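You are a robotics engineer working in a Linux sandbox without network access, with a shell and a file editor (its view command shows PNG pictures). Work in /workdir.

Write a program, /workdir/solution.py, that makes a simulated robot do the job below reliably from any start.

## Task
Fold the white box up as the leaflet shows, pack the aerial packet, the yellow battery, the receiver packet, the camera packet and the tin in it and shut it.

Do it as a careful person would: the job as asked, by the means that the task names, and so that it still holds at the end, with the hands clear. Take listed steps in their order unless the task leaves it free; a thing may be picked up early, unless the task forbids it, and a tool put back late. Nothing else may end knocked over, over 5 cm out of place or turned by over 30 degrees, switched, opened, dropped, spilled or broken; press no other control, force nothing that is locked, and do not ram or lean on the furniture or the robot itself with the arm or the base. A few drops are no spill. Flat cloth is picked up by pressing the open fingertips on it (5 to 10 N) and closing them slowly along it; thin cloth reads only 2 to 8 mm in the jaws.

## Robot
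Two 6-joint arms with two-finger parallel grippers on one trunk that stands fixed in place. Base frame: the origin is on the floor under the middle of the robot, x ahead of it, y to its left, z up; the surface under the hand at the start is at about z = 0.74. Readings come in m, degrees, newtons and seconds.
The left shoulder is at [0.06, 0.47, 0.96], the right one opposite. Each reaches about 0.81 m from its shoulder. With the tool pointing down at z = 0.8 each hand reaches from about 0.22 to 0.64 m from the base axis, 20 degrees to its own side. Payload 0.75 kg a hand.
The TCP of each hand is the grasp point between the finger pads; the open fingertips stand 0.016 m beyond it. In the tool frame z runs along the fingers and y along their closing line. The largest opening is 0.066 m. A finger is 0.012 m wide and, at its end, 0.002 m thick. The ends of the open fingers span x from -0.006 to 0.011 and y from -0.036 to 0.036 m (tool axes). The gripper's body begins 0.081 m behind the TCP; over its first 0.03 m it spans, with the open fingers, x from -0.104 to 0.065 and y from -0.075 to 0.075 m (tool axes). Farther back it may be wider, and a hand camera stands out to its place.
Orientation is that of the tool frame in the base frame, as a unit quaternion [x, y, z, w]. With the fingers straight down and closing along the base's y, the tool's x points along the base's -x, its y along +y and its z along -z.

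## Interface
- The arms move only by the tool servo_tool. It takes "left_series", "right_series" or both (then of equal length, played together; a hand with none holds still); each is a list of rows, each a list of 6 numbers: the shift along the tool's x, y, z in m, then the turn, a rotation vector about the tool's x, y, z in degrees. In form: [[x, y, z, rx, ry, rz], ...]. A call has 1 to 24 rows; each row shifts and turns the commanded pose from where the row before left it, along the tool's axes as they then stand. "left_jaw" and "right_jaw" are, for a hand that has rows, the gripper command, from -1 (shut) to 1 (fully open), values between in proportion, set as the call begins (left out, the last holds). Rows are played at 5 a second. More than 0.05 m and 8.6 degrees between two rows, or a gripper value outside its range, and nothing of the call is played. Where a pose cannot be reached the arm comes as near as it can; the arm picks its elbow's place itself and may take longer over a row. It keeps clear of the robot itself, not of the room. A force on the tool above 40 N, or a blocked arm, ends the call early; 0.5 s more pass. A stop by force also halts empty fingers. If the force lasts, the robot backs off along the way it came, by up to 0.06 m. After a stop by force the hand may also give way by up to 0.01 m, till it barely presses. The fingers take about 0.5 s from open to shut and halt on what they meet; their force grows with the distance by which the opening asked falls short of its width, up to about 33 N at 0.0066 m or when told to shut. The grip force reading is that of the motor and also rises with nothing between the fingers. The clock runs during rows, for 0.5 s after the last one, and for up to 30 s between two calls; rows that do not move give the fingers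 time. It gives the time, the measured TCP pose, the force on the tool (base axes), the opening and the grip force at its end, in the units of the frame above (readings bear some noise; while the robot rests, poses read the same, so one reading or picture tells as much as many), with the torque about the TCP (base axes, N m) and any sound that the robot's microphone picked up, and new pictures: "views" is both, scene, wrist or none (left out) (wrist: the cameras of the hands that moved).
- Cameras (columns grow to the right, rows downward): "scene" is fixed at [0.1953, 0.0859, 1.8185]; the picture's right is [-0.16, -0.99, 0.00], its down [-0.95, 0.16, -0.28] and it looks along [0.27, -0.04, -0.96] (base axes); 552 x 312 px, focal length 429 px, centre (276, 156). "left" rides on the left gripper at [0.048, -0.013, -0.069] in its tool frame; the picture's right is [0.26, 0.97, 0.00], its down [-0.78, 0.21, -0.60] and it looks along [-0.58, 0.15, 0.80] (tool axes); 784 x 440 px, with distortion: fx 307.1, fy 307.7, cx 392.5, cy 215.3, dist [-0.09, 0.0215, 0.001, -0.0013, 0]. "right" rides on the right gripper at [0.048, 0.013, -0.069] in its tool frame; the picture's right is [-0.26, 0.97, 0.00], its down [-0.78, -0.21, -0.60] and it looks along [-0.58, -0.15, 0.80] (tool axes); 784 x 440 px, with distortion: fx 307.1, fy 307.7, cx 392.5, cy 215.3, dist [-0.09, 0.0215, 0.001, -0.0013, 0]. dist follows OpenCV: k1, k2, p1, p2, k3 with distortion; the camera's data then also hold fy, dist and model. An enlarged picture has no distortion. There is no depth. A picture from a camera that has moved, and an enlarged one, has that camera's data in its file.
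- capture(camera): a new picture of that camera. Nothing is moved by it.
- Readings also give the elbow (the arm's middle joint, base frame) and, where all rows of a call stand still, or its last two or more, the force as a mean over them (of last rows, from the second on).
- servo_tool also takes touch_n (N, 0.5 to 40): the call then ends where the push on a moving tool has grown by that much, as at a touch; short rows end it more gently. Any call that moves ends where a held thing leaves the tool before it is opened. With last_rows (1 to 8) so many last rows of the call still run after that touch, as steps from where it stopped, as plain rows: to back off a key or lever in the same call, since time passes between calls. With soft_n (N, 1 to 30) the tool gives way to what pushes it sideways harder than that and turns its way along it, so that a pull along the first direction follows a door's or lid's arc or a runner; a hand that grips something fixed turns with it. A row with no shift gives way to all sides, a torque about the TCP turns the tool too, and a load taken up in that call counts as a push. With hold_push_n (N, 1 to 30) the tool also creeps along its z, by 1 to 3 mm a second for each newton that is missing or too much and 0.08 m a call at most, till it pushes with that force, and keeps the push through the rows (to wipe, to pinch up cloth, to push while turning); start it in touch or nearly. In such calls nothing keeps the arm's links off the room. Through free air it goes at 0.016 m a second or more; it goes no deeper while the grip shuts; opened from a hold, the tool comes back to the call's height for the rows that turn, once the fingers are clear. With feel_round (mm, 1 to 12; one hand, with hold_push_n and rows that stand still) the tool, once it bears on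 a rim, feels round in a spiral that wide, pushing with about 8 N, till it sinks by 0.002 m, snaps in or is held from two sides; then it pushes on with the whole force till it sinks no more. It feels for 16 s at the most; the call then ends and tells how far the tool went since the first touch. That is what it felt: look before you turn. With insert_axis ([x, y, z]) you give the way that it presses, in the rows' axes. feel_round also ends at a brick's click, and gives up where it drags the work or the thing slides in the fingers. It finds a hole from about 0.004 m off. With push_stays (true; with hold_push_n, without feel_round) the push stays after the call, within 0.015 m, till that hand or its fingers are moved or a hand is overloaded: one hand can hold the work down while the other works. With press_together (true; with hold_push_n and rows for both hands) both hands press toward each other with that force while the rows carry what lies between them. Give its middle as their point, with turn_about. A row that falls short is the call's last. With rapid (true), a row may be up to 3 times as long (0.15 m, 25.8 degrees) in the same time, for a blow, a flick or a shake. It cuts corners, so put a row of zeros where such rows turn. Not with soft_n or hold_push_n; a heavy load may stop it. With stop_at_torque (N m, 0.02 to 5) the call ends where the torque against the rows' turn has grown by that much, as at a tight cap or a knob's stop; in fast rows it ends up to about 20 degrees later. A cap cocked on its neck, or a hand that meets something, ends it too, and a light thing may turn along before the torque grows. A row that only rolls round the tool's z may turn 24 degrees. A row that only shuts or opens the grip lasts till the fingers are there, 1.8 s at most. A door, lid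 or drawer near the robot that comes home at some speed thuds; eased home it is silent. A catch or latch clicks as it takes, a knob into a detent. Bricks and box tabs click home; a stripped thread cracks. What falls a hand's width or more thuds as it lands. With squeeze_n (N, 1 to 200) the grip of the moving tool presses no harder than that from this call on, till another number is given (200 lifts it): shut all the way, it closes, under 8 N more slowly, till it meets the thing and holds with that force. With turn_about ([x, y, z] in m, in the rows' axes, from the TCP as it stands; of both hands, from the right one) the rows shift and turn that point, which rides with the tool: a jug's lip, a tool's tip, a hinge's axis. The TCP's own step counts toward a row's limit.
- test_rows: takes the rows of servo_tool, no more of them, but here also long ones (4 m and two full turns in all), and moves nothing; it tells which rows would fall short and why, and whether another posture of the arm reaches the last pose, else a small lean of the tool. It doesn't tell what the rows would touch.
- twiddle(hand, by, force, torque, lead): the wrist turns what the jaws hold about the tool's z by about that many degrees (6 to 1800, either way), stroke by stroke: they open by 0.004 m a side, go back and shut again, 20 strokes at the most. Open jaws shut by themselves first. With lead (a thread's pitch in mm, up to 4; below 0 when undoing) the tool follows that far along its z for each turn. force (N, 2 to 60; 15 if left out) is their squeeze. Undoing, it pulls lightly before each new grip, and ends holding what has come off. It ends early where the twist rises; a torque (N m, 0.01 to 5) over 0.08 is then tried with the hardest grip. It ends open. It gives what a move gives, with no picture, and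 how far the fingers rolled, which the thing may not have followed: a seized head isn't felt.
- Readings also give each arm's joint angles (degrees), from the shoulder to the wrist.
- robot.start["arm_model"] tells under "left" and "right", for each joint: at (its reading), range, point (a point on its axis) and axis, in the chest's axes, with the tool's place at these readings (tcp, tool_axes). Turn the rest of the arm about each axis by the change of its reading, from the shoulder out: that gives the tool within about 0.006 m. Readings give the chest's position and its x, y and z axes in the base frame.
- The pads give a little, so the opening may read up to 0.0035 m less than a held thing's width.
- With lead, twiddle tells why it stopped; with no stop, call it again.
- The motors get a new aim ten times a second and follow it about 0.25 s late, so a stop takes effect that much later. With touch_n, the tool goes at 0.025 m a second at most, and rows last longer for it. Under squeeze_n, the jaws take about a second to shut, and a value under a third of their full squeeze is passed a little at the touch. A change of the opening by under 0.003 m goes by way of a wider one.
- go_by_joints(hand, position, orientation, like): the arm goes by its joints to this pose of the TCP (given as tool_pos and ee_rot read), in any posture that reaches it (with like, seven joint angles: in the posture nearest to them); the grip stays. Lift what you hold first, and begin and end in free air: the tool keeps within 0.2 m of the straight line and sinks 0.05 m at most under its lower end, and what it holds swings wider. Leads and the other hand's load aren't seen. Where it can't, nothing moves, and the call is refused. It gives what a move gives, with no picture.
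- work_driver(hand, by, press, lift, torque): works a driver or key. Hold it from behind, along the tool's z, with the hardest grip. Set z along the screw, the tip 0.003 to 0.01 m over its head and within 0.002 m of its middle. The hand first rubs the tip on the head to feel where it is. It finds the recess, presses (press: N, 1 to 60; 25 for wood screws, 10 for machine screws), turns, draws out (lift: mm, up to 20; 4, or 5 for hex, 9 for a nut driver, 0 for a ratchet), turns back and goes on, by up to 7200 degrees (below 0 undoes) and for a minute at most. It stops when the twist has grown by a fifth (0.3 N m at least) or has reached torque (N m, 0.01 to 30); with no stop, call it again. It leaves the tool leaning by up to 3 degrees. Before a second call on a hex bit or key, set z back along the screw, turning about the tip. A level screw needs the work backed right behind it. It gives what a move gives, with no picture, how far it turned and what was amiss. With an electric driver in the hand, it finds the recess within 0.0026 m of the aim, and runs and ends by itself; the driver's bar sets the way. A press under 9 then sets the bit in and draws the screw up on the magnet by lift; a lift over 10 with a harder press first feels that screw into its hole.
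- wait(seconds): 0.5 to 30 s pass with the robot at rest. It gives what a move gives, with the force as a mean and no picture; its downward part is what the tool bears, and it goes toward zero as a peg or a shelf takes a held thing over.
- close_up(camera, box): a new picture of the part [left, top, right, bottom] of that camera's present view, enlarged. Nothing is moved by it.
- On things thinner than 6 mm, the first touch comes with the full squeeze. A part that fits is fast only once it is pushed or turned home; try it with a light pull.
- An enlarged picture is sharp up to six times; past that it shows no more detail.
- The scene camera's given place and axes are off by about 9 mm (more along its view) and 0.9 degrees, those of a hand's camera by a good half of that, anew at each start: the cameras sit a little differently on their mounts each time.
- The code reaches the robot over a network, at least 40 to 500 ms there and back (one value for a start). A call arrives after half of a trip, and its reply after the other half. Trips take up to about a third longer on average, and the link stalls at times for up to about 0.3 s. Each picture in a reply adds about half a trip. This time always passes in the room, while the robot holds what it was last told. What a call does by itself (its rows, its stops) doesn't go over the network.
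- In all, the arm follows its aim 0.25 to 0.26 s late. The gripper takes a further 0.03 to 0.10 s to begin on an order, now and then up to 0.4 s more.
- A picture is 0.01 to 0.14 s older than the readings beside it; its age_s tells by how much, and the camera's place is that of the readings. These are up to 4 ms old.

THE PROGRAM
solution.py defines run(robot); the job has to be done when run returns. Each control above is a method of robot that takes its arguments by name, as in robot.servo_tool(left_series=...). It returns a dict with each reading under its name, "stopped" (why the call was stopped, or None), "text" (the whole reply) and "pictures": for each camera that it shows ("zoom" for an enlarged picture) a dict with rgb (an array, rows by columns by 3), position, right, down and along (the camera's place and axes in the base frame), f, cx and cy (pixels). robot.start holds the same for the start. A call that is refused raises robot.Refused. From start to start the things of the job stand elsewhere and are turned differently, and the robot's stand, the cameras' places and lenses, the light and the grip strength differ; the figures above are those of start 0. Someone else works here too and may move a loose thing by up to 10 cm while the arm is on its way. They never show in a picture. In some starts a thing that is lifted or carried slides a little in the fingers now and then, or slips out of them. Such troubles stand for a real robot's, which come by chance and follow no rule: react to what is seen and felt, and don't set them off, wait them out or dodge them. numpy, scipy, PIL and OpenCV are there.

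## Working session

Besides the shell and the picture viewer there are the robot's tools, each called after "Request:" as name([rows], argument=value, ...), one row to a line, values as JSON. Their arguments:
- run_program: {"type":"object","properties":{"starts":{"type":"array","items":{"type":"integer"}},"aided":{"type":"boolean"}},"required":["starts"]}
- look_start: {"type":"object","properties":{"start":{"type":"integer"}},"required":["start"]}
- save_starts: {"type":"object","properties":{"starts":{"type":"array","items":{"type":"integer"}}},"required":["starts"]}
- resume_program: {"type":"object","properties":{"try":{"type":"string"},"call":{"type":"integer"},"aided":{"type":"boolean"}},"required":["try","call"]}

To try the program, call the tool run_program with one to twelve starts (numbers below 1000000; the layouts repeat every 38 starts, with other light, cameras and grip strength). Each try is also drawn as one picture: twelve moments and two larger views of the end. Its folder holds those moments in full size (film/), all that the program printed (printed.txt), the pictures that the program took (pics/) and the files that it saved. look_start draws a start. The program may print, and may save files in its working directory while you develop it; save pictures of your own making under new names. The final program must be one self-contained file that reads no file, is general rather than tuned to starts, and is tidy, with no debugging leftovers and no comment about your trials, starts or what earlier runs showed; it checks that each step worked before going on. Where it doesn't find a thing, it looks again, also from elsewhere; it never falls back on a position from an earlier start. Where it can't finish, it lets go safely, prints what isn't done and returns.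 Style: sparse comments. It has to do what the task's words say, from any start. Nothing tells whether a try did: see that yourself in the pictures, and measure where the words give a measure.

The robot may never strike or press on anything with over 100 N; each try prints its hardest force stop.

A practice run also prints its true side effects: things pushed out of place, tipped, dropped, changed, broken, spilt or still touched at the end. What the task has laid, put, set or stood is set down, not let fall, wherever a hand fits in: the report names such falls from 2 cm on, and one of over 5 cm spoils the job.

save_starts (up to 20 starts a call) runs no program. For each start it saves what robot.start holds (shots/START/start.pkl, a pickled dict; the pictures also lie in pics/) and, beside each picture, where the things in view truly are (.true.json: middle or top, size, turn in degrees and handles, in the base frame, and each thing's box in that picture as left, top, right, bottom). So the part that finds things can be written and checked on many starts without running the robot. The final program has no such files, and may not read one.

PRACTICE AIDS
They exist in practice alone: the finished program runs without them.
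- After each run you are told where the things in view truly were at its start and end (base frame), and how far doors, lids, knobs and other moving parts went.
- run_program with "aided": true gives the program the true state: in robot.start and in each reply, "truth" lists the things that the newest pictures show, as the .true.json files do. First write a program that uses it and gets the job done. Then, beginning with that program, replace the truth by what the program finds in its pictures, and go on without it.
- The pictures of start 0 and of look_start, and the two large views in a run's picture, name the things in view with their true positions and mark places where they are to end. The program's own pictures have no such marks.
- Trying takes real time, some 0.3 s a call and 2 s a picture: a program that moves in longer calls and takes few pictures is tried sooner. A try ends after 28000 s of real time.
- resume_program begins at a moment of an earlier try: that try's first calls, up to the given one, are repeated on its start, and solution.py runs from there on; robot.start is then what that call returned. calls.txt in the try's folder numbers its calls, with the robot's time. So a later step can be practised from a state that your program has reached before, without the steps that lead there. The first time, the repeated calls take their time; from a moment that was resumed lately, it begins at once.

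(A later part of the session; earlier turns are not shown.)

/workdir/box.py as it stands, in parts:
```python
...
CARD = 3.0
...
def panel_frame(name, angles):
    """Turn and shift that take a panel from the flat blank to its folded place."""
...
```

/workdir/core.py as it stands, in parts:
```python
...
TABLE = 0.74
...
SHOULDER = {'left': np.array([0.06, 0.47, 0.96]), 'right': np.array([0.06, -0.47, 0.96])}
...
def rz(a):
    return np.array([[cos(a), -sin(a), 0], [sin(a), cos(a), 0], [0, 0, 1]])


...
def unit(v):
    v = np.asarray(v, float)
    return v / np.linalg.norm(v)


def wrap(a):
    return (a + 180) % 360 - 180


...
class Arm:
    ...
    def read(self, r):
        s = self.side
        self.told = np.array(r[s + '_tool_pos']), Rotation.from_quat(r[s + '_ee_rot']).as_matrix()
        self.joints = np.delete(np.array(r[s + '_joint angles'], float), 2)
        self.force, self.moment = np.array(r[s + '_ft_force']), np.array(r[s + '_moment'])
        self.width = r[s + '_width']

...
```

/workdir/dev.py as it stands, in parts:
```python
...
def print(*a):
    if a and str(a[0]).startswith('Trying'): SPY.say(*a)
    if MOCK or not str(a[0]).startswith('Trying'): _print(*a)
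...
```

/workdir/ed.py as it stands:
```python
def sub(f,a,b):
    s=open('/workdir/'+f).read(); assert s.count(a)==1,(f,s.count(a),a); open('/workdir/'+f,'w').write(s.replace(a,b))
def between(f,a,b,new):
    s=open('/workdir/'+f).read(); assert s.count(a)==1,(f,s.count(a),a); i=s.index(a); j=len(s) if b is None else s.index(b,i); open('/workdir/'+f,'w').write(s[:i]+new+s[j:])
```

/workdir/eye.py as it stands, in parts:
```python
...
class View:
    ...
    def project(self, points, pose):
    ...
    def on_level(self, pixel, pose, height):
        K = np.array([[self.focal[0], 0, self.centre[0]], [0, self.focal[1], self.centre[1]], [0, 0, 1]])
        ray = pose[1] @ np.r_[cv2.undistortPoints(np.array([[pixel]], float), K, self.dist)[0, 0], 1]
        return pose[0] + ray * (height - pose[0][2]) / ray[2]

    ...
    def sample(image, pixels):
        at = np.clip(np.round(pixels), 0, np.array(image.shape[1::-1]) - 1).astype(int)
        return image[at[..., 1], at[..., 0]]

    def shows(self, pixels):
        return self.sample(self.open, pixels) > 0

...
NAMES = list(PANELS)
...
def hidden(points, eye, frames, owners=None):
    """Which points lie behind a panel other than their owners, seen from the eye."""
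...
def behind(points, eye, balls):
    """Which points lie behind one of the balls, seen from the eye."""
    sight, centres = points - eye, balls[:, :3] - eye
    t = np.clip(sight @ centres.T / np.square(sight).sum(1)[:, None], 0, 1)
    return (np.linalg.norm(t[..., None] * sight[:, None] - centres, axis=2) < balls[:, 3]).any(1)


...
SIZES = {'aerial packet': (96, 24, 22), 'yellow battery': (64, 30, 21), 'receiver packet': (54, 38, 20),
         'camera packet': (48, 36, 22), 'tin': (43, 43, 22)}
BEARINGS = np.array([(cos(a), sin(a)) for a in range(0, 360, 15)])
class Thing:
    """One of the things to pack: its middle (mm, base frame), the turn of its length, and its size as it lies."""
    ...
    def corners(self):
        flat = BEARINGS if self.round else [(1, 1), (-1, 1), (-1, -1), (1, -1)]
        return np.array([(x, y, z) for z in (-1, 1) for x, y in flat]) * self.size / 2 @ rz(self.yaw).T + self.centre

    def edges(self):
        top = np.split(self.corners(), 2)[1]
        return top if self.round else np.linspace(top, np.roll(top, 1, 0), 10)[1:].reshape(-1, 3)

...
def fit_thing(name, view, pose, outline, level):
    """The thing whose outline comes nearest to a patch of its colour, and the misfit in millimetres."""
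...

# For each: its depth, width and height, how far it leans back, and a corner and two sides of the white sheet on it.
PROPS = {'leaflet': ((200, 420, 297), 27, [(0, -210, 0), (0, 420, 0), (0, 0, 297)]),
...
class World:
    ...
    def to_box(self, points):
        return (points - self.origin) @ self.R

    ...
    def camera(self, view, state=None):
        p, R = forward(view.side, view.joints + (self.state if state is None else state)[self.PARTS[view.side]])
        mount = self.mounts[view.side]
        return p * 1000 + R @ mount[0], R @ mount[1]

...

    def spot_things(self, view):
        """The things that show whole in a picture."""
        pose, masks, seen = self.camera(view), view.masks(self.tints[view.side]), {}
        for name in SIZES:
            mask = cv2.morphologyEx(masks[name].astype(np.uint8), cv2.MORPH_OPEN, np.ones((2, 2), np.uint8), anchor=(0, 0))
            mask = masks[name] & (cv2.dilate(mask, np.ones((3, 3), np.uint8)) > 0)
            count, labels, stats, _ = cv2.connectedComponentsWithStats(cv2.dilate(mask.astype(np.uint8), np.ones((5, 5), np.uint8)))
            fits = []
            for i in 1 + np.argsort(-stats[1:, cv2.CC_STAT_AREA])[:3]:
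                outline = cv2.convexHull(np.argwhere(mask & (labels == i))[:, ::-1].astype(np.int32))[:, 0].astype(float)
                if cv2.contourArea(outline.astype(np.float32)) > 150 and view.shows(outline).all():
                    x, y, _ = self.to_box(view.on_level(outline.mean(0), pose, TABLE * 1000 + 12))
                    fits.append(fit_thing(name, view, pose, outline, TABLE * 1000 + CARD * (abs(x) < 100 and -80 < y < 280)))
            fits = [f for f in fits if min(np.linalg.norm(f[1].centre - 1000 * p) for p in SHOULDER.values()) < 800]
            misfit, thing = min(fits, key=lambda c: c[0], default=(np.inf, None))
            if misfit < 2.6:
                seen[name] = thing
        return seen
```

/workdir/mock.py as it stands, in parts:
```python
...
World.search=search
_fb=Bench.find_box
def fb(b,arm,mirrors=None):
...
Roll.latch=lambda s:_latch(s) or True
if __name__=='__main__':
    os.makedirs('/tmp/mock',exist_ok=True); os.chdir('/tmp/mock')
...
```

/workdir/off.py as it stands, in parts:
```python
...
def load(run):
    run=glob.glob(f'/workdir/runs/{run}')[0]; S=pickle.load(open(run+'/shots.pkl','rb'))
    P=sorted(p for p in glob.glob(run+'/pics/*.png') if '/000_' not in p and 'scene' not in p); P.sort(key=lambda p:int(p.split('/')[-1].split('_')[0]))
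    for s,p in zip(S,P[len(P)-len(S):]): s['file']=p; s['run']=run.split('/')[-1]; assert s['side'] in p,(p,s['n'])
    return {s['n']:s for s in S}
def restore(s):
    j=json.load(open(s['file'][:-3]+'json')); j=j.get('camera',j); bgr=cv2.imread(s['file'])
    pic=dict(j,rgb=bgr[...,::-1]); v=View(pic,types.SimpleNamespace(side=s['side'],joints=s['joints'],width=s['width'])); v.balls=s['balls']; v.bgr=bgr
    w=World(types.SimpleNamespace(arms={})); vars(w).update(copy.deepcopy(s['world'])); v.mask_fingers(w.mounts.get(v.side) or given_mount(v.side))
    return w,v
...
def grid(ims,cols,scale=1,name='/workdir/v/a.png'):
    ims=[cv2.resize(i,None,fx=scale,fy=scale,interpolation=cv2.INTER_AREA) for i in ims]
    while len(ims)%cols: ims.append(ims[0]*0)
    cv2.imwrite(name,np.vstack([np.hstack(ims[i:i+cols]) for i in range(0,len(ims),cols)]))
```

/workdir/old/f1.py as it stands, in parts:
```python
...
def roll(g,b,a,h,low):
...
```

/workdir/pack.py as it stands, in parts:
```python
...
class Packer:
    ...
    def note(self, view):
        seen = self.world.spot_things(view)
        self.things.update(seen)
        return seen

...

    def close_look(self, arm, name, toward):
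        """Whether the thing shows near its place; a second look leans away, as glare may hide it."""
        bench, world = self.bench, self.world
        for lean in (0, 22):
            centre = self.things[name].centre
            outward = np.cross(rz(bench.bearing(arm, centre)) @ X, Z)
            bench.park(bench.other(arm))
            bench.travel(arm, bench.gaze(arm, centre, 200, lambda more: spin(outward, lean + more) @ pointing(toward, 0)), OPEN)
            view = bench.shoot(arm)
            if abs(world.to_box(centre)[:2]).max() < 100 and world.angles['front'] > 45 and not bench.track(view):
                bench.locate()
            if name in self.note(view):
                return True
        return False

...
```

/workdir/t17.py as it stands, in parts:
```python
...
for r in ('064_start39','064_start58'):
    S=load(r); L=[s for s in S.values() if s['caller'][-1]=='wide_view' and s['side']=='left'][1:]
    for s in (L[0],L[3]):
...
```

View /workdir/v/a.png

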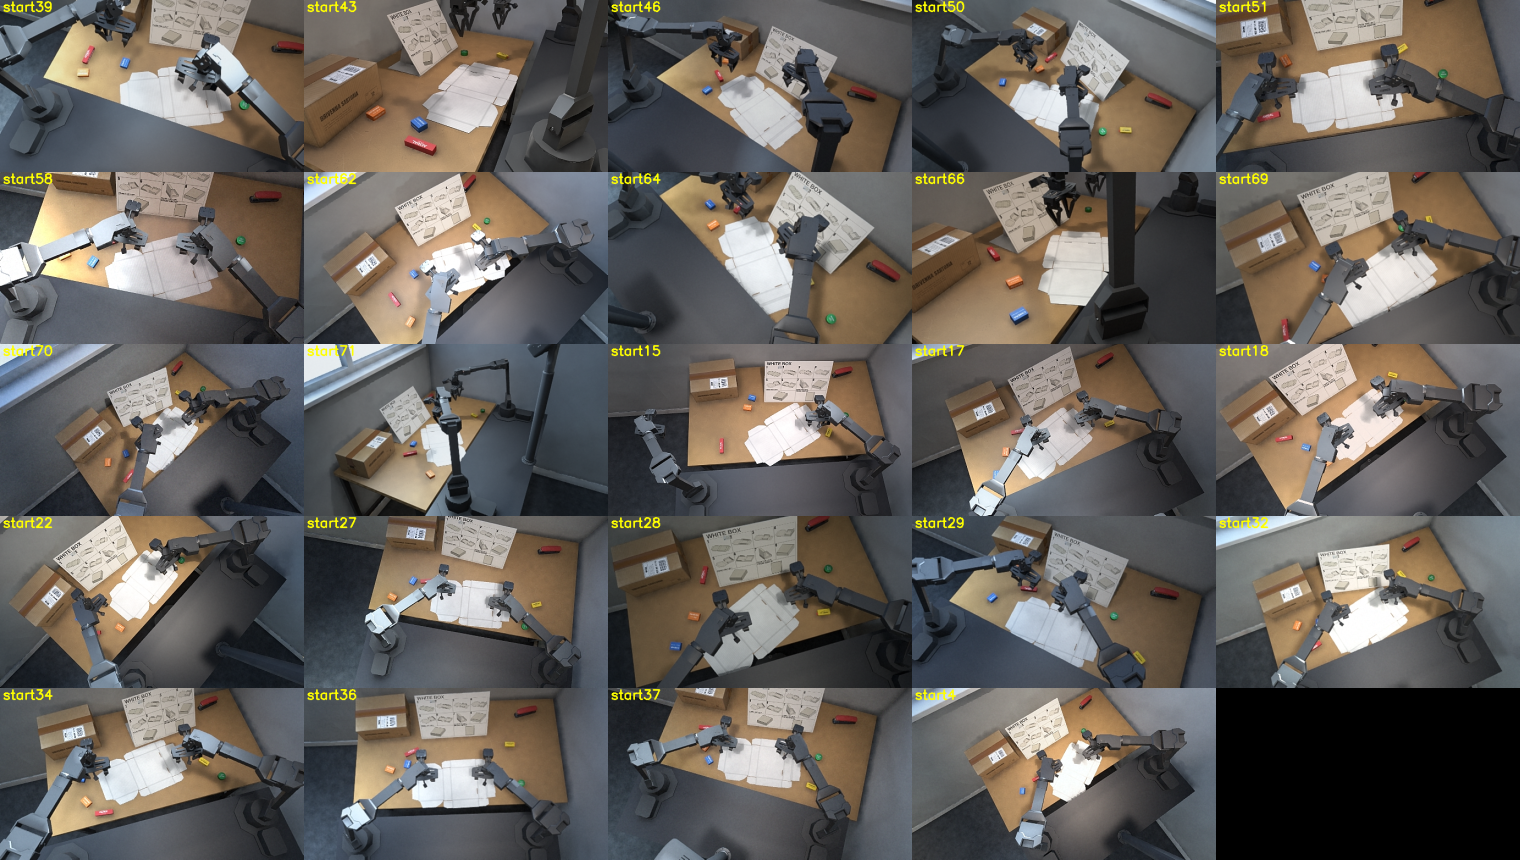

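```bash
cd /workdir && cp eye.py old/eye_c10.py && cp pack.py old/pack_c10.py
python3 - <<'E'
from ed import *
sub('eye.py','''# For each: its depth, width and height, how far''','''def trace_thing(name, view, pose, outline, level):
    """The thing round a patch of its colour whose rims show best as steps of any kind, and how clearly (0 to 1).

    In strong light a top is bleached to the table's colour, and only the sides keep theirs."""
    def clearness(centres, yaw, gap):
        outer, inner = (Thing(name, (0, 0, 0), yaw, size + [s * gap, s * gap, 0]).edges() for s in (1, -1))
        facing = (outer - inner) @ unit(pose[0] - centre) > 0.1 * gap
        rims = np.array([np.vstack([rim, rim[facing] - size[2] * Z]) for rim in (outer, inner)])
        pixels = view.project(centres[:, None, None] + rims, pose)
        steps = np.linalg.norm(np.diff(view.sample(shade, pixels), axis=1)[:, 0], axis=2)
        return (np.tanh(steps / 0.1) * view.shows(pixels).all(1)).mean(1)

    size, shade = np.array(SIZES[name], float), np.log(view.soft + 10)
    centre, yaw = view.on_level(outline.mean(0), pose, level + size[2] / 2), 0
    pixel = np.linalg.norm(centre - pose[0]) / view.focal[0]
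    for step, reach, turn in ((3, size[0] // 6 + 2, 15), (1, 4, 3)):
        shifts, yaws = step * np.arange(-reach, reach + 1), yaw + 2 * step * np.arange(-turn, turn + 1)
        centres = centre + [(x, y, 0) for x in shifts for y in shifts]
        table = np.array([clearness(centres, a, step + 2 * pixel) for a in yaws])
        i, j = np.unravel_index(table.argmax(), table.shape)
        centre, yaw = centres[j], yaws[i]
    thing = Thing(name, centre, yaw, size)
    beyond = (outline @ BEARINGS.T).max(0) - (view.project(thing.corners(), pose) @ BEARINGS.T).max(0)
    return table.max() * (beyond.max() * pixel < 3 + 2 * pixel), thing


# For each: its depth, width and height, how far''')
between('eye.py','    def spot_things(self, view):','        return seen','''    def patches(self, view, mask):
        """The outlines of a mask's largest patches within reach, each with its area and the height of what lies under it."""
        pose, solid = self.camera(view), cv2.erode(mask.astype(np.uint8), np.ones((2, 2), np.uint8), anchor=(0, 0))
        mask = mask & (cv2.dilate(cv2.dilate(solid, np.ones((2, 2), np.uint8), anchor=(0, 0)), np.ones((3, 3), np.uint8)) > 0)
        _, labels, stats, _ = cv2.connectedComponentsWithStats(cv2.dilate(mask.astype(np.uint8), np.ones((5, 5), np.uint8)))
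        found = []
        for i in 1 + np.argsort(-stats[1:, cv2.CC_STAT_AREA])[:8]:
            outline = cv2.convexHull(np.argwhere(mask & (labels == i))[:, ::-1].astype(np.float32))[:, 0]
            middle = view.on_level(outline.mean(0), pose, TABLE * 1000 + 12)
            x, y, _ = self.to_box(middle)
            if view.shows(outline).all() and min(np.linalg.norm(middle - 1000 * p) for p in SHOULDER.values()) < 800:
                found.append((outline.astype(float), cv2.contourArea(outline), TABLE * 1000 + CARD * (abs(x) < 100 and -80 < y < 280)))
        return found[:3]

    def spot_things(self, view, wanted=()):
        """The things that show whole in a picture; those that are wanted are also sought by their rims."""
        pose, masks, seen = self.camera(view), view.masks(self.tints[view.side]), {}
        for name in SIZES:
            patches = self.patches(view, masks[name])
            fits = [fit_thing(name, view, pose, outline, level) for outline, area, level in patches if area > 150]
            misfit, thing = min(fits, key=lambda c: c[0], default=(np.inf, None))
            if misfit < 2.6:
                seen[name] = thing
            elif name in wanted:
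                fits = [trace_thing(name, view, pose, outline, level) for outline, area, level in patches if area > 30]
                clearness, thing = max(fits, key=lambda c: c[0], default=(0, None))
                if clearness > 0.8:
                    seen[name] = thing
''')
E
tail -22 eye.py; cat ed.py
```

```text
            outline = cv2.convexHull(np.argwhere(mask & (labels == i))[:, ::-1].astype(np.float32))[:, 0]
            middle = view.on_level(outline.mean(0), pose, TABLE * 1000 + 12)
            x, y, _ = self.to_box(middle)
            if view.shows(outline).all() and min(np.linalg.norm(middle - 1000 * p) for p in SHOULDER.values()) < 800:
                found.append((outline.astype(float), cv2.contourArea(outline), TABLE * 1000 + CARD * (abs(x) < 100 and -80 < y < 280)))
        return found[:3]

    def spot_things(self, view, wanted=()):
        """The things that show whole in a picture; those that are wanted are also sought by their rims."""
        pose, masks, seen = self.camera(view), view.masks(self.tints[view.side]), {}
        for name in SIZES:
            patches = self.patches(view, masks[name])
            fits = [fit_thing(name, view, pose, outline, level) for outline, area, level in patches if area > 150]
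            misfit, thing = min(fits, key=lambda c: c[0], default=(np.inf, None))
            if misfit < 2.6:
                seen[name] = thing
            elif name in wanted:
                fits = [trace_thing(name, view, pose, outline, level) for outline, area, level in patches if area > 30]
                clearness, thing = max(fits, key=lambda c: c[0], default=(0, None))
                if clearness > 0.8:
                    seen[name] = thing
        return seen
def sub(f,a,b):
    s=open('/workdir/'+f).read(); assert s.count(a)==1,(f,s.count(a),a); open('/workdir/'+f,'w').write(s.replace(a,b))
def between(f,a,b,new):
    s=open('/workdir/'+f).read(); assert s.count(a)==1,(f,s.count(a),a); i=s.index(a); j=len(s) if b is None else s.index(b,i); open('/workdir/'+f,'w').write(s[:i]+new+s[j:])
```

```bash
cd /workdir && python3 - <<'E'
from ed import *
between('eye.py','        pose, solid = self.camera(view), cv2.erode','        _, labels, stats','''        pose, solid = self.camera(view), cv2.morphologyEx(mask.astype(np.uint8), cv2.MORPH_OPEN, np.ones((2, 2), np.uint8), anchor=(0, 0))
        mask = mask & (cv2.dilate(solid, np.ones((3, 3), np.uint8)) > 0)
''')
E
cat > t20.py <<'E'
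# fallback detection of things over runs
from off import *
import multiprocessing
def job(run):
    out=[]
    for n,s in load(run).items():
        if not {'close_look','wide_view'}&set(s['caller']) or s['side'] not in s['world']['tints'] or 'survey' in s['caller'] or 'find_box' in s['caller']: continue
        w,v=restore(s); pose=w.camera(v); masks=v.masks(w.tints[v.side])
        off=np.r_[(w.place-s['box'])[:2],0] if s['box'] is not None and abs(w.place-s['box'])[:2].max()<15 else np.zeros(3)
        T={t['name']:t for t in s['truth']}
        for k in SIZES:
            if k not in T: continue
            th=Thing(k,np.array(T[k]['centre'])*1000+off,T[k]['yaw'],SIZES[k]); px=v.project(th.centre+(th.corners()-th.centre)*1.25,pose)
            vis=v.shows(px).all() and (th.centre-pose[0])@pose[1][:,2]>0 and not hidden(w.to_box(th.corners()),w.to_box(pose[0]),[panel_frame(a,w.angles) for a in NAMES])[len(th.corners())//2:].any() and not behind(th.corners(),pose[0],1000*v.balls).any()
            P=w.patches(v,masks[k]); m,t=min([fit_thing(k,v,pose,o,l) for o,a,l in P if a>150],key=lambda c:c[0],default=(99,None))
            c,t2,dt=None,None,0
            if m>=2.6:
                t0=time.time(); c,t2=max([trace_thing(k,v,pose,o,l) for o,a,l in P if a>30],key=lambda c:c[0],default=(0,None)); dt=time.time()-t0
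            t=t if m<2.6 else t2
            out.append(dict(run=run,n=n,k=k,vis=vis,m=m,c=c,dt=dt,err=None if t is None else np.linalg.norm((t.centre-th.centre)[:2]),dyaw=None if t is None else abs(wrap(2*(t.yaw-th.yaw)))/2*(k!='tin'),who=s['caller'][-1],t=None if t is None else (t.centre,t.yaw),dist=np.linalg.norm(th.centre-pose[0])))
    return out
if __name__=='__main__':
    R=sum(multiprocessing.Pool(2).map(job,[r.split('/')[-1] for a in sys.argv[1:] for r in sorted(glob.glob('runs/'+a))],1),[])
    pickle.dump(R,open('/tmp/t20.pkl','wb'))
E
cat > t21.py <<'E'
from off import *
R=pickle.load(open('/tmp/t20.pkl','rb'))
for k in SIZES:
    L=[r for r in R if r['k']==k]; F=[r for r in L if r['c'] is not None]
    print(k,len(L),'vis',sum(r['vis'] for r in L),'colour',sum(r['m']<2.6 for r in L),'colour wrong',[(r['run'],r['n'],round(r['err'])) for r in L if r['m']<2.6 and (r['err']>14 or r['dyaw']>10)],'time',round(max(r['dt'] for r in L),1),round(np.mean([r['dt'] for r in F]),2))
    good=[r for r in F if r['err'] is not None and r['err']<10 and r['dyaw']<8]; bad=[r for r in F if r['err'] is not None and r not in good] if 0 else [r for r in F if r['err'] is not None and not(r['err']<10 and r['dyaw']<8)]
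    print('  good',sorted(int(100*r['c']) for r in good))
    print('  bad',[(r['run'][1:3]+r['run'][9:],r['n'],int(100*r['c']),round(r['err']),round(r['dyaw']),round(r['dist'])) for r in sorted(bad,key=lambda r:-r['c'])[:8]])
    print('  missed',[(r['run'][1:3]+r['run'][9:],r['n'],int(100*r['c']),round(r['dist'])) for r in F if r['vis'] and r['c']<0.8 and r['dist']<560])
E
time OMP_NUM_THREADS=1 python3 t20.py '064*' '063*' && python3 t21.py
```

```text
aerial packet 706 vis 178 colour 200 colour wrong [('064_start39', 40, 16), ('064_start39', 96, 14), ('064_start39', 107, 17), ('064_start39', 150, 16), ('064_start39', 169, 16), ('064_start39', 180, 14), ('063_start28', 951, 31), ('063_start28', 961, 31), ('063_start28', 970, 31), ('063_start28', 979, 30), ('063_start28', 988, 30), ('063_start32', 1087, 708)] time 1.1 0.2
  good [94, 95, 96, 96, 96, 96, 99, 99, 99, 99, 99, 99]
  bad [('6328', 1575, 99, 118, 42, 628), ('6328', 1297, 99, 135, 43, 631), ('6328', 1504, 99, 120, 42, 628), ('6328', 1362, 99, 118, 42, 628), ('6328', 1169, 98, 116, 6, 600), ('6336', 1206, 97, 68, 3, 223), ('6328', 1118, 97, 103, 5, 604), ('6328', 1646, 97, 124, 36, 628)]
  missed [('6317', 98, 0, 225), ('6317', 115, 0, 225), ('6317', 118, 0, 242), ('6317', 132, 0, 225), ('6317', 135, 0, 242), ('6317', 149, 0, 226), ('6317', 152, 0, 243), ('6328', 770, 0, 205), ('6328', 773, 0, 205), ('6328', 776, 0, 506), ('6328', 784, 0, 216), ('6328', 787, 0, 212), ('6328', 801, 0, 191), ('6328', 812, 0, 213), ('6328', 815, 0, 200), ('6328', 843, 0, 199), ('6328', 846, 0, 197), ('6328', 849, 0, 494), ('6328', 857, 0, 427), ('6328', 945, 0, 153), ('6328', 948, 0, 160), ('6328', 1189, 0, 555), ('6328', 1317, 0, 526), ('6332', 1372, 0, 220), ('6332', 1386, 0, 215)]
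yellow battery 679 vis 202 colour 210 colour wrong [('064_start39', 142, 14), ('063_start28', 36, 6), ('063_start32', 1346, 3), ('063_start36', 1052, 16)] time 0.6 0.06
  good [97, 97, 97, 97, 98, 98, 99, 99, 99, 99, 99, 99, 99, 99, 99, 99, 99, 99]
  bad [('6332', 1115, 99, 44, 37, 479), ('6332', 745, 99, 25, 61, 629), ('6328', 1662, 98, 53, 4, 626), ('6328', 1378, 98, 51, 6, 626), ('6328', 1591, 98, 53, 6, 626), ('6328', 1313, 97, 52, 6, 626), ('6332', 1189, 97, 65, 2, 163), ('6328', 1520, 97, 50, 6, 626)]
  missed [('6328', 925, 0, 211), ('6328', 1293, 0, 495), ('6328', 1358, 0, 504), ('6328', 1429, 0, 505), ('6328', 1500, 0, 505), ('6328', 1571, 0, 505), ('6328', 1639, 79, 296), ('6328', 1642, 0, 504)]
receiver packet 699 vis 188 colour 165 colour wrong [('064_start46', 31, 17), ('063_start28', 1355, 29), ('063_start28', 1402, 29), ('063_start28', 1426, 29), ('063_start28', 1453, 15), ('063_start28', 1473, 28), ('063_start28', 1497, 31), ('063_start28', 1544, 28), ('063_start28', 1568, 31), ('063_start28', 1615, 28), ('063_start28', 1639, 30), ('063_start28', 1666, 15), ('063_start28', 1686, 31), ('063_start32', 811, 620), ('063_start32', 830, 586), ('063_start32', 1189, 592), ('063_start34', 674, 2)] time 0.5 0.04
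  good [93, 93, 94, 95, 96, 96, 96, 96, 97, 97, 97, 97, 97, 97, 98, 98, 98, 98, 98, 98, 98, 98, 99, 99, 99, 99, 99, 99, 99, 99, 99]
  bad [('6328', 1481, 99, 123, 8, 535), ('6328', 1169, 99, 189, 5, 612), ('6328', 1118, 99, 143, 1, 613), ('6439', 212, 99, 12, 2, 429), ('6328', 1575, 99, 124, 6, 593), ('6439', 150, 99, 13, 2, 428), ('6328', 1362, 99, 124, 2, 593), ('6439', 169, 98, 771, 20, 512)]
  missed [('6439', 32, 0, 425), ('6439', 56, 0, 409), ('6439', 72, 0, 459), ('6439', 96, 0, 434), ('6439', 118, 0, 409), ('6439', 134, 0, 459), ('6439', 158, 0, 435), ('6439', 180, 0, 408), ('6439', 196, 0, 459), ('6458', 32, 0, 423), ('6458', 56, 0, 409), ('6458', 118, 0, 409), ('6458', 180, 0, 410), ('6317', 32, 0, 412), ('6317', 104, 0, 424), ('6317', 121, 0, 424), ('6317', 138, 0, 424), ('6317', 155, 0, 424), ('6317', 163, 0, 440), ('6317', 845, 0, 419), ('6317', 862, 0, 419), ('6317', 879, 0, 419), ('6317', 896, 0, 419), ('6328', 1108, 0, 202), ('6328', 1111, 0, 206), ('6332', 989, 0, 196)]
camera packet 702 vis 194 colour 203 colour wrong [('063_start27', 731, 1), ('063_start34', 748, 23), ('063_start36', 1148, 19), ('063_start4', 654, 3)] time 0.2 0.01
  good [92, 94, 94, 95, 99]
  bad [('6328', 1524, 98, 13, 4, 587), ('6328', 1595, 98, 4, 18, 588), ('6328', 1666, 98, 11, 0, 588), ('6328', 1382, 97, 5, 18, 587), ('6328', 1583, 95, 11, 2, 459), ('6328', 1654, 94, 10, 0, 458), ('6328', 1441, 94, 10, 0, 458), ('6328', 1348, 93, 7, 10, 240)]
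  missed [('6318', 59, 0, 204), ('6318', 65, 0, 422), ('634', 605, 0, 231)]
tin 700 vis 202 colour 248 colour wrong [('063_start32', 808, 15), ('063_start32', 811, 32), ('063_start32', 814, 19), ('063_start32', 818, 15), ('063_start32', 861, 28), ('063_start32', 872, 19), ('063_start32', 927, 22), ('063_start32', 999, 17), ('063_start32', 1017, 17), ('063_start32', 1031, 17), ('063_start32', 1045, 18), ('063_start32', 1059, 17), ('063_start32', 1084, 18), ('063_start32', 1087, 17)] time 0.1 0.01
  good [0, 0, 0, 0, 0, 0, 0, 75, 91, 94, 95, 95, 96, 98]
  bad [('6328', 1497, 81, 13, 0, 333), ('6328', 1426, 78, 15, 0, 332), ('6328', 1568, 77, 12, 0, 331), ('6328', 1639, 76, 15, 0, 332), ('6328', 1355, 75, 17, 0, 332), ('6332', 749, 74, 17, 0, 571), ('6332', 734, 67, 22, 0, 584), ('6332', 1115, 0, 21, 0, 538)]
  missed [('6328', 1355, 75, 332), ('6328', 1426, 78, 332), ('6328', 1568, 77, 331), ('6328', 1639, 76, 332), ('6332', 1192, 0, 532), ('6332', 1203, 0, 190), ('6332', 1206, 0, 532), ('6332', 1220, 0, 533), ('6332', 1280, 0, 540), ('6332', 1372, 0, 249)]
real	2m45.956s
user	5m18.021s
sys	0m5.882s
```

```bash
cd /workdir && cat > t22.py <<'E'
from off import *
ims=[]; C={}
for a in sys.argv[1:]:
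    r,n,k=a.split(':'); k=[x for x in SIZES if x.startswith(k)][0]; run=f'0{r[:2]}_start{r[2:]}'
    s=C.setdefault(run,None) or load(run); C[run]=s; s=s[int(n)]
    w,v=restore(s); pose=w.camera(v); m=v.masks(w.tints[v.side]); T=[t for t in s['truth'] if t['name']==k][0]
    P=w.patches(v,m[k]); F=[trace_thing(k,v,pose,o,l) for o,a,l in P if a>30]
    c=np.array(T['centre'])*1000; u=v.project(c,pose); h=int(307*75/np.linalg.norm(c-pose[0])); z=130/h
    for which in (0,1):
        o=v.bgr.copy()
        if which: o[m[k]]=(255,0,255)
        o=cv2.resize(cv2.getRectSubPix(o,(2*h,2*h),tuple(map(float,u))),(260,260),interpolation=cv2.INTER_NEAREST if which else cv2.INTER_CUBIC)
        if which:
            for c_,t in F:
                for p in (v.project(t.edges(),pose)-u)*z+130: cv2.circle(o,tuple(np.clip(p,-999,999).astype(int).tolist()),1,(0,120,0),-1)
        else: cv2.putText(o,a+' '+' '.join(f'{f[0]:.2f}' for f in F),(2,14),0,0.45,(0,0,0),1)
        ims.append(o)
grid(ims,6)
E
python3 t22.py 6439:32:r 6439:72:r 6439:96:r 6458:32:r 6317:32:r 6317:104:r 6317:845:r 6317:98:a 6317:118:a 6318:59:c 634:605:c 6336:1206:a
```

```text
(no output)
```

View /workdir/v/a.png

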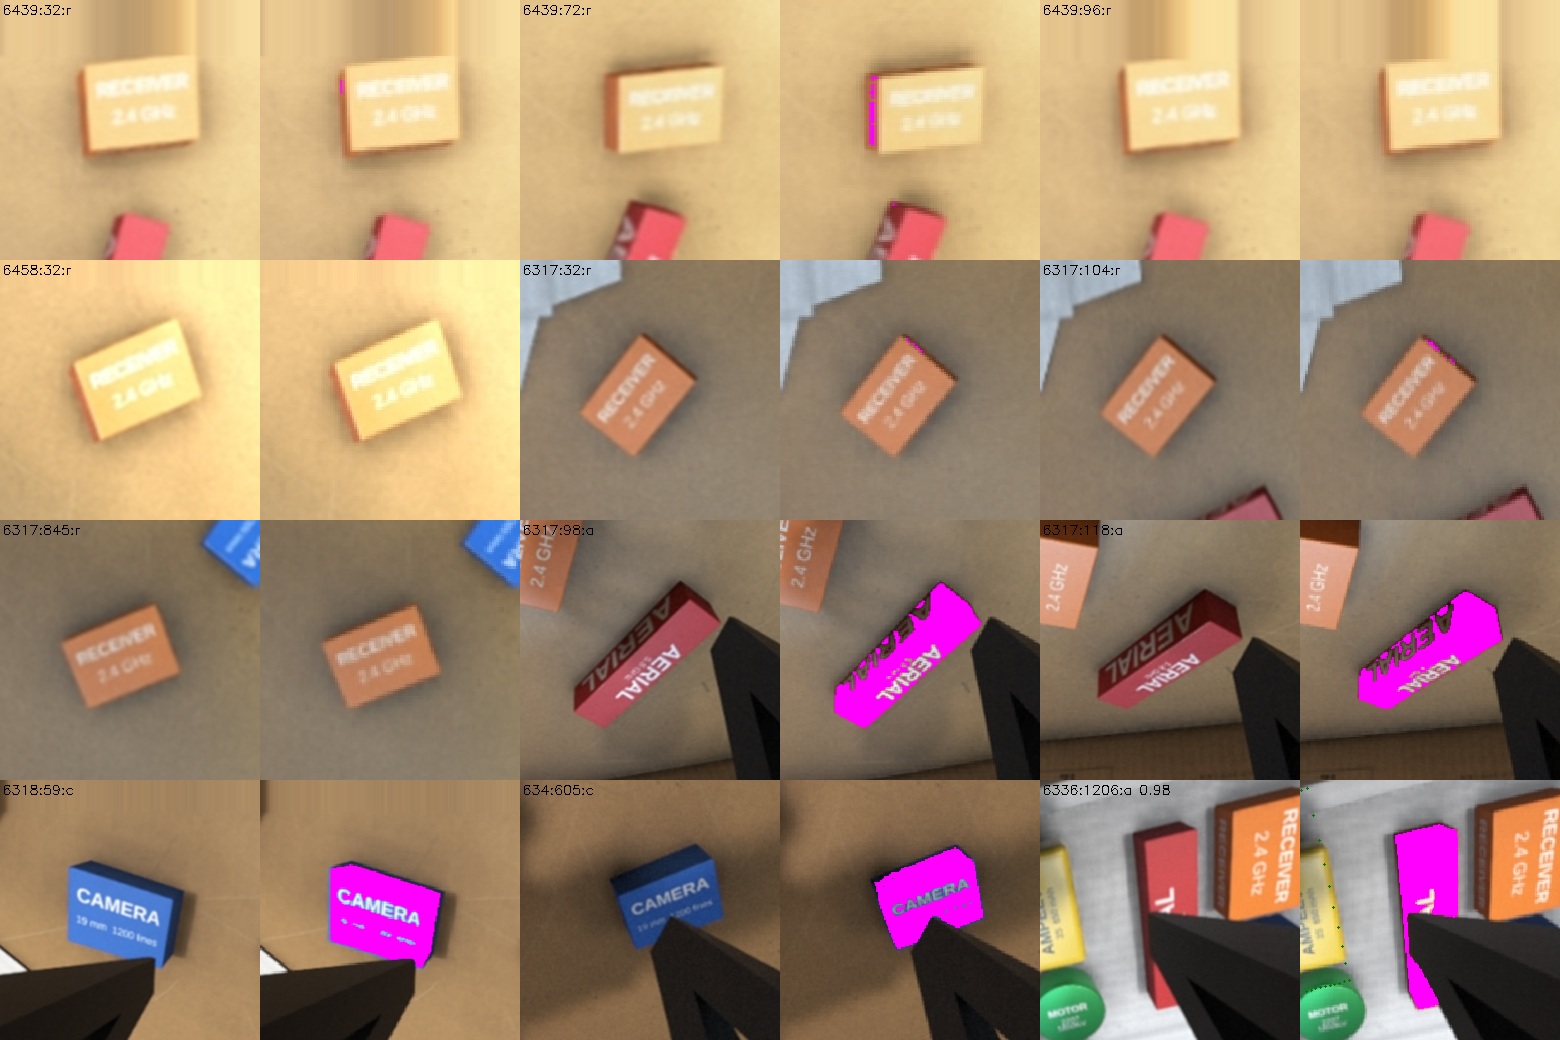

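```bash
cd /workdir && cp old/eye_c10.py eye.py && python3 - <<'E'
from ed import *
sub('eye.py','''# For each: its depth, width and height, how far''','''def trace_thing(name, view, pose, warm):
    """The thing whose top shows best as a rectangle of edges round warm colour, and how clear its faintest edge is (0 to 1).

    Strong light bleaches orange and yellow tops to the table's colour."""
    length, width, height = SIZES[name]
    cell, half, level = 1.5, 220, 1000 * TABLE + height + CARD / 2
    middle = np.r_[np.clip(pose[0] + 80 * pose[1][:, 2], [300, -400, 0], [500, 400, 0])[:2], level]
    steps = cell * np.arange(-half, half + 1)
    points = middle + np.stack(np.meshgrid(steps, steps, [0]), -1)[:, :, 0]
    pixels = view.project(points, pose).astype(np.float32)
    shade = cv2.remap(np.log(view.soft + 10), pixels, None, cv2.INTER_LINEAR, borderMode=cv2.BORDER_REPLICATE)
    shown = view.shows(pixels) & (abs(points[..., 0] - 430) < 200) & ((points - pose[0]) @ pose[1][:, 2] > 0)
    layers, best = np.dstack([shade, view.sample(warm, pixels) + 1.0 * shown]).astype(np.float32), (0, None)
    a, b = round(length / cell / 2), round(width / cell / 2)
    for yaw in range(0, 180, 4):
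        turned = cv2.warpAffine(layers, cv2.getRotationMatrix2D((half, half), yaw, 1), (2 * half + 1,) * 2)
        ends, sides = (np.tanh(np.linalg.norm(cv2.Sobel(turned[..., :3], -1, k, 1 - k), axis=2) / 0.3) for k in (1, 0))
        ends, sides = cv2.blur(ends - sides, (1, 2 * b - 5)), cv2.blur(sides - ends, (2 * a - 5, 1))
        score = np.min([np.roll(ends, s * a, 1) for s in (-1, 1)] + [np.roll(sides, s * b, 0) for s in (-1, 1)], axis=0)
        score *= cv2.blur(turned[..., 3], (2 * a + 1, 2 * b + 1)) > 1.6
        row, column = np.unravel_index(score.argmax(), score.shape)
        thing = Thing(name, middle + rz(yaw) @ [steps[column], steps[row], -height / 2], yaw, SIZES[name])
        best = max(best, (score.max(), thing), key=lambda c: c[0])
    return best


# For each: its depth, width and height, how far''')
E
cat > t20.py <<'E'
# fallback detection of things over runs
from off import *
import multiprocessing
cv2.setNumThreads(1)
def job(run):
    out=[]; rng=np.random.default_rng(0)
    for n,s in load(run).items():
        if not {'close_look','wide_view'}&set(s['caller']) or s['side'] not in s['world']['tints'] or 'survey' in s['caller'] or 'find_box' in s['caller']: continue
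        if run in ('063_start28','063_start32') and n>760: continue
        w,v=restore(s); pose=w.camera(v); masks=v.masks(w.tints[v.side]); seen=w.spot_things(v)
        off=np.r_[(w.place-s['box'])[:2],0] if s['box'] is not None and abs(w.place-s['box'])[:2].max()<15 else np.zeros(3)
        T={t['name']:t for t in s['truth']}
        for k in ('receiver packet','yellow battery'):
            if k not in T: continue
            th=Thing(k,np.array(T[k]['centre'])*1000+off,T[k]['yaw'],SIZES[k]); px=v.project(th.centre+(th.corners()-th.centre)*1.25,pose)
            vis=v.shows(px).all() and (th.centre-pose[0])@pose[1][:,2]>0 and not hidden(w.to_box(th.corners()),w.to_box(pose[0]),[panel_frame(a,w.angles) for a in NAMES])[len(th.corners())//2:].any() and not behind(th.corners(),pose[0],1000*v.balls).any()
            if not (vis and k not in seen) and rng.random()>FRAC: continue
            t0=time.time(); c,t=trace_thing(k,v,pose,masks[k]|masks['table']); dt=time.time()-t0
            out.append(dict(run=run,n=n,k=k,vis=vis,m=0 if k in seen else 9,c=c,dt=dt,err=None if t is None else np.linalg.norm((t.centre-th.centre)[:2]),dyaw=None if t is None else abs(wrap(2*(t.yaw-th.yaw)))/2,who=s['caller'][-1],t=None if t is None else (t.centre,t.yaw),dist=np.linalg.norm(th.centre-pose[0])))
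    return out
FRAC=float(sys.argv[1])
if __name__=='__main__':
    R=sum(multiprocessing.Pool(2).map(job,[r.split('/')[-1] for a in sys.argv[2:] for r in sorted(glob.glob('runs/'+a))],1),[])
    pickle.dump(R,open('/tmp/t20.pkl','wb'))
E
cat > t21.py <<'E'
from off import *
R=pickle.load(open('/tmp/t20.pkl','rb'))
for k in ('receiver packet','yellow battery'):
    L=[r for r in R if r['k']==k]
    ok=lambda r: r['err'] is not None and r['err']<18 and r['dyaw']<8
    print(k,len(L),'vis',sum(r['vis'] for r in L),'time',round(np.mean([r['dt'] for r in L]),2))
    print('  good, by colour too',sorted(int(100*r['c']) for r in L if ok(r) and r['m']==0))
    print('  good, only so',sorted(int(100*r['c']) for r in L if ok(r) and r['m']>0))
    print('  bad',[(r['run'][1:3]+r['run'][9:],r['n'],int(100*r['c']),round(r['err']),round(r['dyaw']),round(r['dist'])) for r in sorted(L,key=lambda r:-r['c']) if r['err'] is not None and not ok(r)][:8])
    print('  missed',[(r['run'][1:3]+r['run'][9:],r['n'],int(100*r['c']),round(r['dist']),r['m']) for r in L if r['vis'] and (not ok(r) or r['c']<0.3) and r['dist']<560])
E
time OMP_NUM_THREADS=1 python3 t20.py 0.25 '064*' '063*' && python3 t21.py
```

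```text
receiver packet 133 vis 69 time 0.64
  good, by colour too [43, 45, 48, 48, 52, 52, 54, 56, 58, 61, 62]
  good, only so [34, 35, 36, 36, 38, 41, 42, 43, 43, 44, 44, 44, 45, 46, 48, 48, 48, 49, 49, 50, 50, 52, 54, 54, 56, 57, 57, 57, 58, 58, 58, 59, 59, 59, 60, 60, 61, 61, 61, 62, 62, 62, 62, 62, 62, 63, 63, 63, 64, 64, 64, 65, 65, 66, 66, 66, 67, 67, 69]
  bad [('6458', 68, 44, 759, 64, 999), ('6458', 192, 44, 759, 64, 998), ('6443', 36, 41, 755, 74, 929), ('6439', 192, 41, 759, 22, 1009), ('6462', 36, 39, 725, 74, 880), ('6337', 72, 35, 741, 8, 810), ('6458', 157, 34, 759, 68, 899), ('6439', 176, 33, 764, 30, 926)]
  missed [('6315', 718, 17, 546, 0)]
yellow battery 103 vis 52 time 0.63
  good, by colour too [14, 21, 27, 30, 33, 34, 34, 35, 36, 37, 37, 38, 39, 42, 42, 43, 43, 43, 44, 44, 44, 45, 46, 46, 47, 47, 48, 48, 48, 49, 52, 52, 52, 52, 55]
  good, only so [20, 22, 36, 37, 38, 40, 41, 44, 47, 49, 50, 51, 51, 52]
  bad [('6439', 88, 55, 775, 29, 980), ('6458', 180, 53, 757, 65, 872), ('6458', 118, 52, 757, 65, 872), ('6458', 161, 52, 756, 65, 788), ('6458', 72, 51, 754, 65, 689), ('6439', 169, 50, 762, 29, 632), ('6458', 88, 50, 758, 65, 980), ('6439', 40, 49, 764, 29, 633)]
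  missed [('6470', 36, 22, 450, 9), ('6315', 832, 19, 207, 0), ('6317', 834, 23, 199, 0), ('6327', 817, 21, 208, 0), ('6329', 698, 27, 197, 0), ('6332', 683, 29, 198, 0), ('6336', 1206, 14, 205, 0)]
real	2m54.598s
user	5m31.151s
sys	0m7.683s
```

```bash
cd /workdir && cat > t22.py <<'E'
from off import *
ims=[]; C={}
for a in sys.argv[1:]:
    r,n,k=a.split(':'); k=[x for x in SIZES if x.startswith(k)][0]; run=f'0{r[:2]}_start{r[2:]}'
    s=C.setdefault(run,None) or load(run); C[run]=s; s=s[int(n)]
    w,v=restore(s); pose=w.camera(v); m=v.masks(w.tints[v.side])
    c_,t=trace_thing(k,v,pose,m[k]|m['table'])
    c=t.centre; u=v.project(c,pose); h=int(307*75/np.linalg.norm(c-pose[0])); z=130/h
    o=cv2.resize(cv2.getRectSubPix(v.bgr,(2*h,2*h),tuple(map(float,u))),(260,260),interpolation=cv2.INTER_CUBIC)
    for p in (v.project(t.edges(),pose)-u)*z+130: cv2.circle(o,tuple(np.clip(p,-999,999).astype(int).tolist()),1,(255,0,0),-1)
    cv2.putText(o,a+f' {c_:.2f} {c[:2].round()}',(2,14),0,0.45,(0,0,0),1)
    ims.append(o)
grid(ims,6)
E
python3 t22.py 6458:68:r 6443:36:r 6439:192:r 6462:36:r 6337:72:r 6458:157:r 6439:88:y 6458:180:y 6439:40:y 6470:36:y 6439:32:r 6458:32:r
```

```text
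(no output)
```

View /workdir/v/a.png

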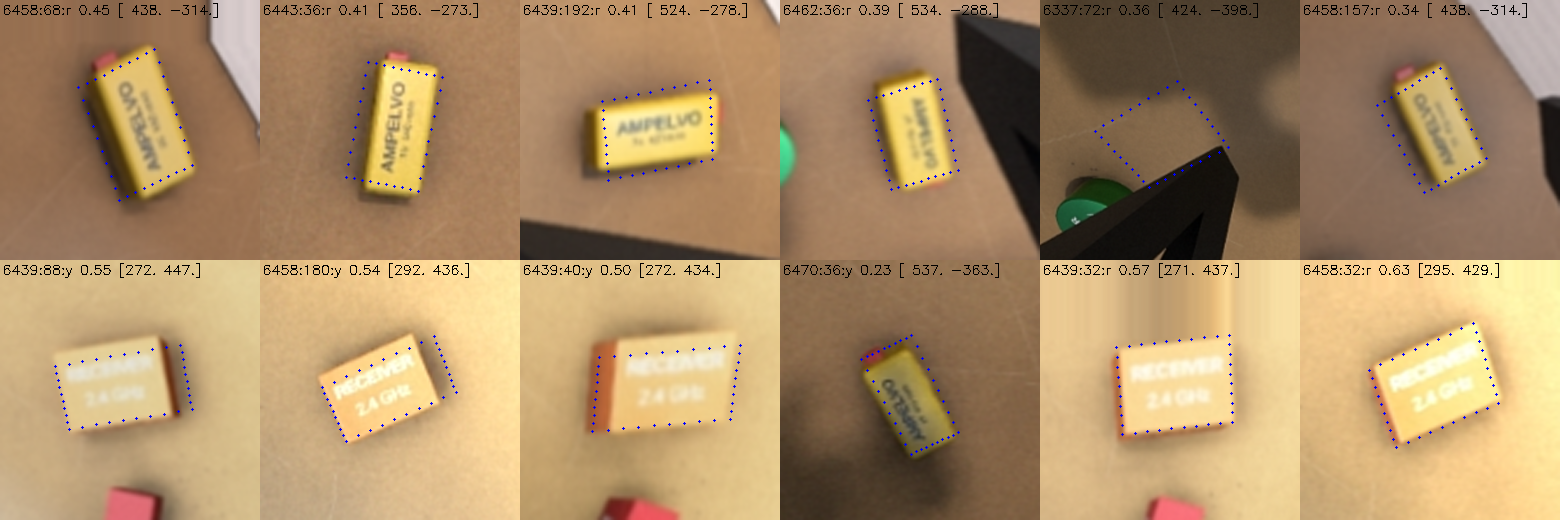

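```bash
cd /workdir && python3 - <<'E'
from ed import *
between('eye.py','def trace_thing(','# For each: its depth','''def trace_packet(name, view, pose, warm):
    """The packet whose top shows best as a rectangle of edges round white letters on a warm ground, or None.

    Strong light or sheen bleaches an orange top to the table's colour."""
    length, width, height = SIZES[name]
    cell, half, level = 1.5, 220, 1000 * TABLE + height + CARD / 2
    middle = np.r_[np.clip(pose[0] + 80 * pose[1][:, 2], [300, -400, 0], [500, 400, 0])[:2], level]
    steps = cell * np.arange(-half, half + 1)
    points = middle + np.stack(np.meshgrid(steps, steps, [0]), -1)[:, :, 0]
    pixels = view.project(points, pose).astype(np.float32)
    shade = cv2.remap(np.log(view.soft + 10), pixels, None, cv2.INTER_LINEAR, borderMode=cv2.BORDER_REPLICATE)
    shown = view.shows(pixels) & (abs(points[..., 0] - 430) < 200) & ((points - pose[0]) @ pose[1][:, 2] > 0)
    layers, best = np.dstack([shade, view.sample(warm, pixels) & shown]).astype(np.float32), (0.3, None)
    a, b = round(length / cell / 2), round(width / cell / 2)
    for yaw in range(0, 180, 4):
        turned = cv2.warpAffine(layers, cv2.getRotationMatrix2D((half, half), yaw, 1), (2 * half + 1,) * 2)
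        ends, sides = (np.tanh(np.linalg.norm(cv2.Sobel(turned[..., :3], -1, k, 1 - k), axis=2) / 0.4) for k in (1, 0))
        ends, sides = cv2.blur(ends - sides, (1, 2 * b - 5)), cv2.blur(sides - ends, (2 * a - 5, 1))
        score = np.min([np.roll(ends, s * a, 1) for s in (-1, 1)] + [np.roll(sides, s * b, 0) for s in (-1, 1)], axis=0)
        score *= cv2.blur(turned[..., 3], (2 * a + 1, 2 * b + 1)) > 0.6
        row, column = np.unravel_index(score.argmax(), score.shape)
        if score.max() > best[0]:
            ground, letters = np.percentile(cv2.getRectSubPix(turned[..., 2].copy(), (2 * a - 7, 2 * b - 7), (column * 1.0, row * 1.0)), [50, 92])
            if letters - ground > 0.17:
                best = score.max(), Thing(name, middle + rz(yaw) @ [steps[column], steps[row], -height / 2], yaw, SIZES[name])
    global LAST; LAST=best[0]
    return best[1]


''')
s=open('t20.py').read().replace("('receiver packet','yellow battery')","('receiver packet',)").replace("c,t=trace_thing(k,v,pose,masks[k]|masks['table'])","t=trace_packet(k,v,pose,masks[k]|masks['table']); c=eye.LAST*(t is not None)").replace('import multiprocessing','import multiprocessing,eye')
open('t20.py','w').write(s)
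s=open('t21.py').read().replace("('receiver packet','yellow battery')","('receiver packet',)"); open('t21.py','w').write(s)
E
time OMP_NUM_THREADS=1 python3 t20.py 1 '064*' '063*' && python3 t21.py
```

```text
receiver packet 415 vis 143 time 0.7
  good, by colour too [35, 35, 35, 37, 40, 41, 42, 44, 44, 46, 47, 47, 49, 50, 50, 50, 51, 52, 53, 53, 53, 53, 54, 55, 55, 55, 55, 56, 56, 57, 57, 57, 58, 58, 58, 59, 59, 59, 59, 60, 60, 60, 60, 60, 60, 60, 61, 61, 61, 61, 61, 62, 62, 62, 62, 62, 62, 62, 63, 63, 63, 63, 63, 64, 64, 64, 64, 65, 65, 65, 65, 65, 66, 66, 66, 66, 66, 66, 67, 67, 67, 67, 68, 68, 69, 69, 70, 70, 71, 71, 72, 73, 73, 74, 75, 75]
  good, only so [39, 40, 43, 44, 44, 45, 45, 46, 46, 47, 47, 49, 49, 50, 50, 51, 52, 53, 53, 53, 53, 54, 54, 56, 56, 56, 57, 59, 60, 61, 61, 62, 62, 62, 63, 63, 63, 64, 64, 65, 65, 65, 65, 66, 67, 68, 68, 68, 69, 69, 69, 69, 70, 70, 70, 70, 70, 70, 70, 70, 70, 71, 71, 71, 73, 73, 74, 75]
  bad [('6443', 36, 41, 753, 78, 929), ('6317', 36, 41, 675, 67, 799), ('6336', 90, 40, 22, 89, 244), ('6466', 36, 39, 650, 15, 823), ('6458', 176, 37, 757, 64, 915), ('6458', 114, 37, 757, 64, 915), ('6439', 176, 36, 764, 30, 926), ('6458', 200, 36, 753, 68, 775)]
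  missed [('6315', 718, 0, 546, 0), ('6315', 772, 0, 543, 0), ('6317', 834, 0, 558, 0), ('6317', 842, 0, 197, 9), ('6317', 859, 0, 197, 9), ('6317', 876, 0, 196, 9), ('6317', 893, 0, 196, 9), ('6336', 1074, 0, 555, 0), ('6337', 751, 0, 544, 0)]
real	4m18.277s
user	8m7.475s
sys	0m8.811s
```

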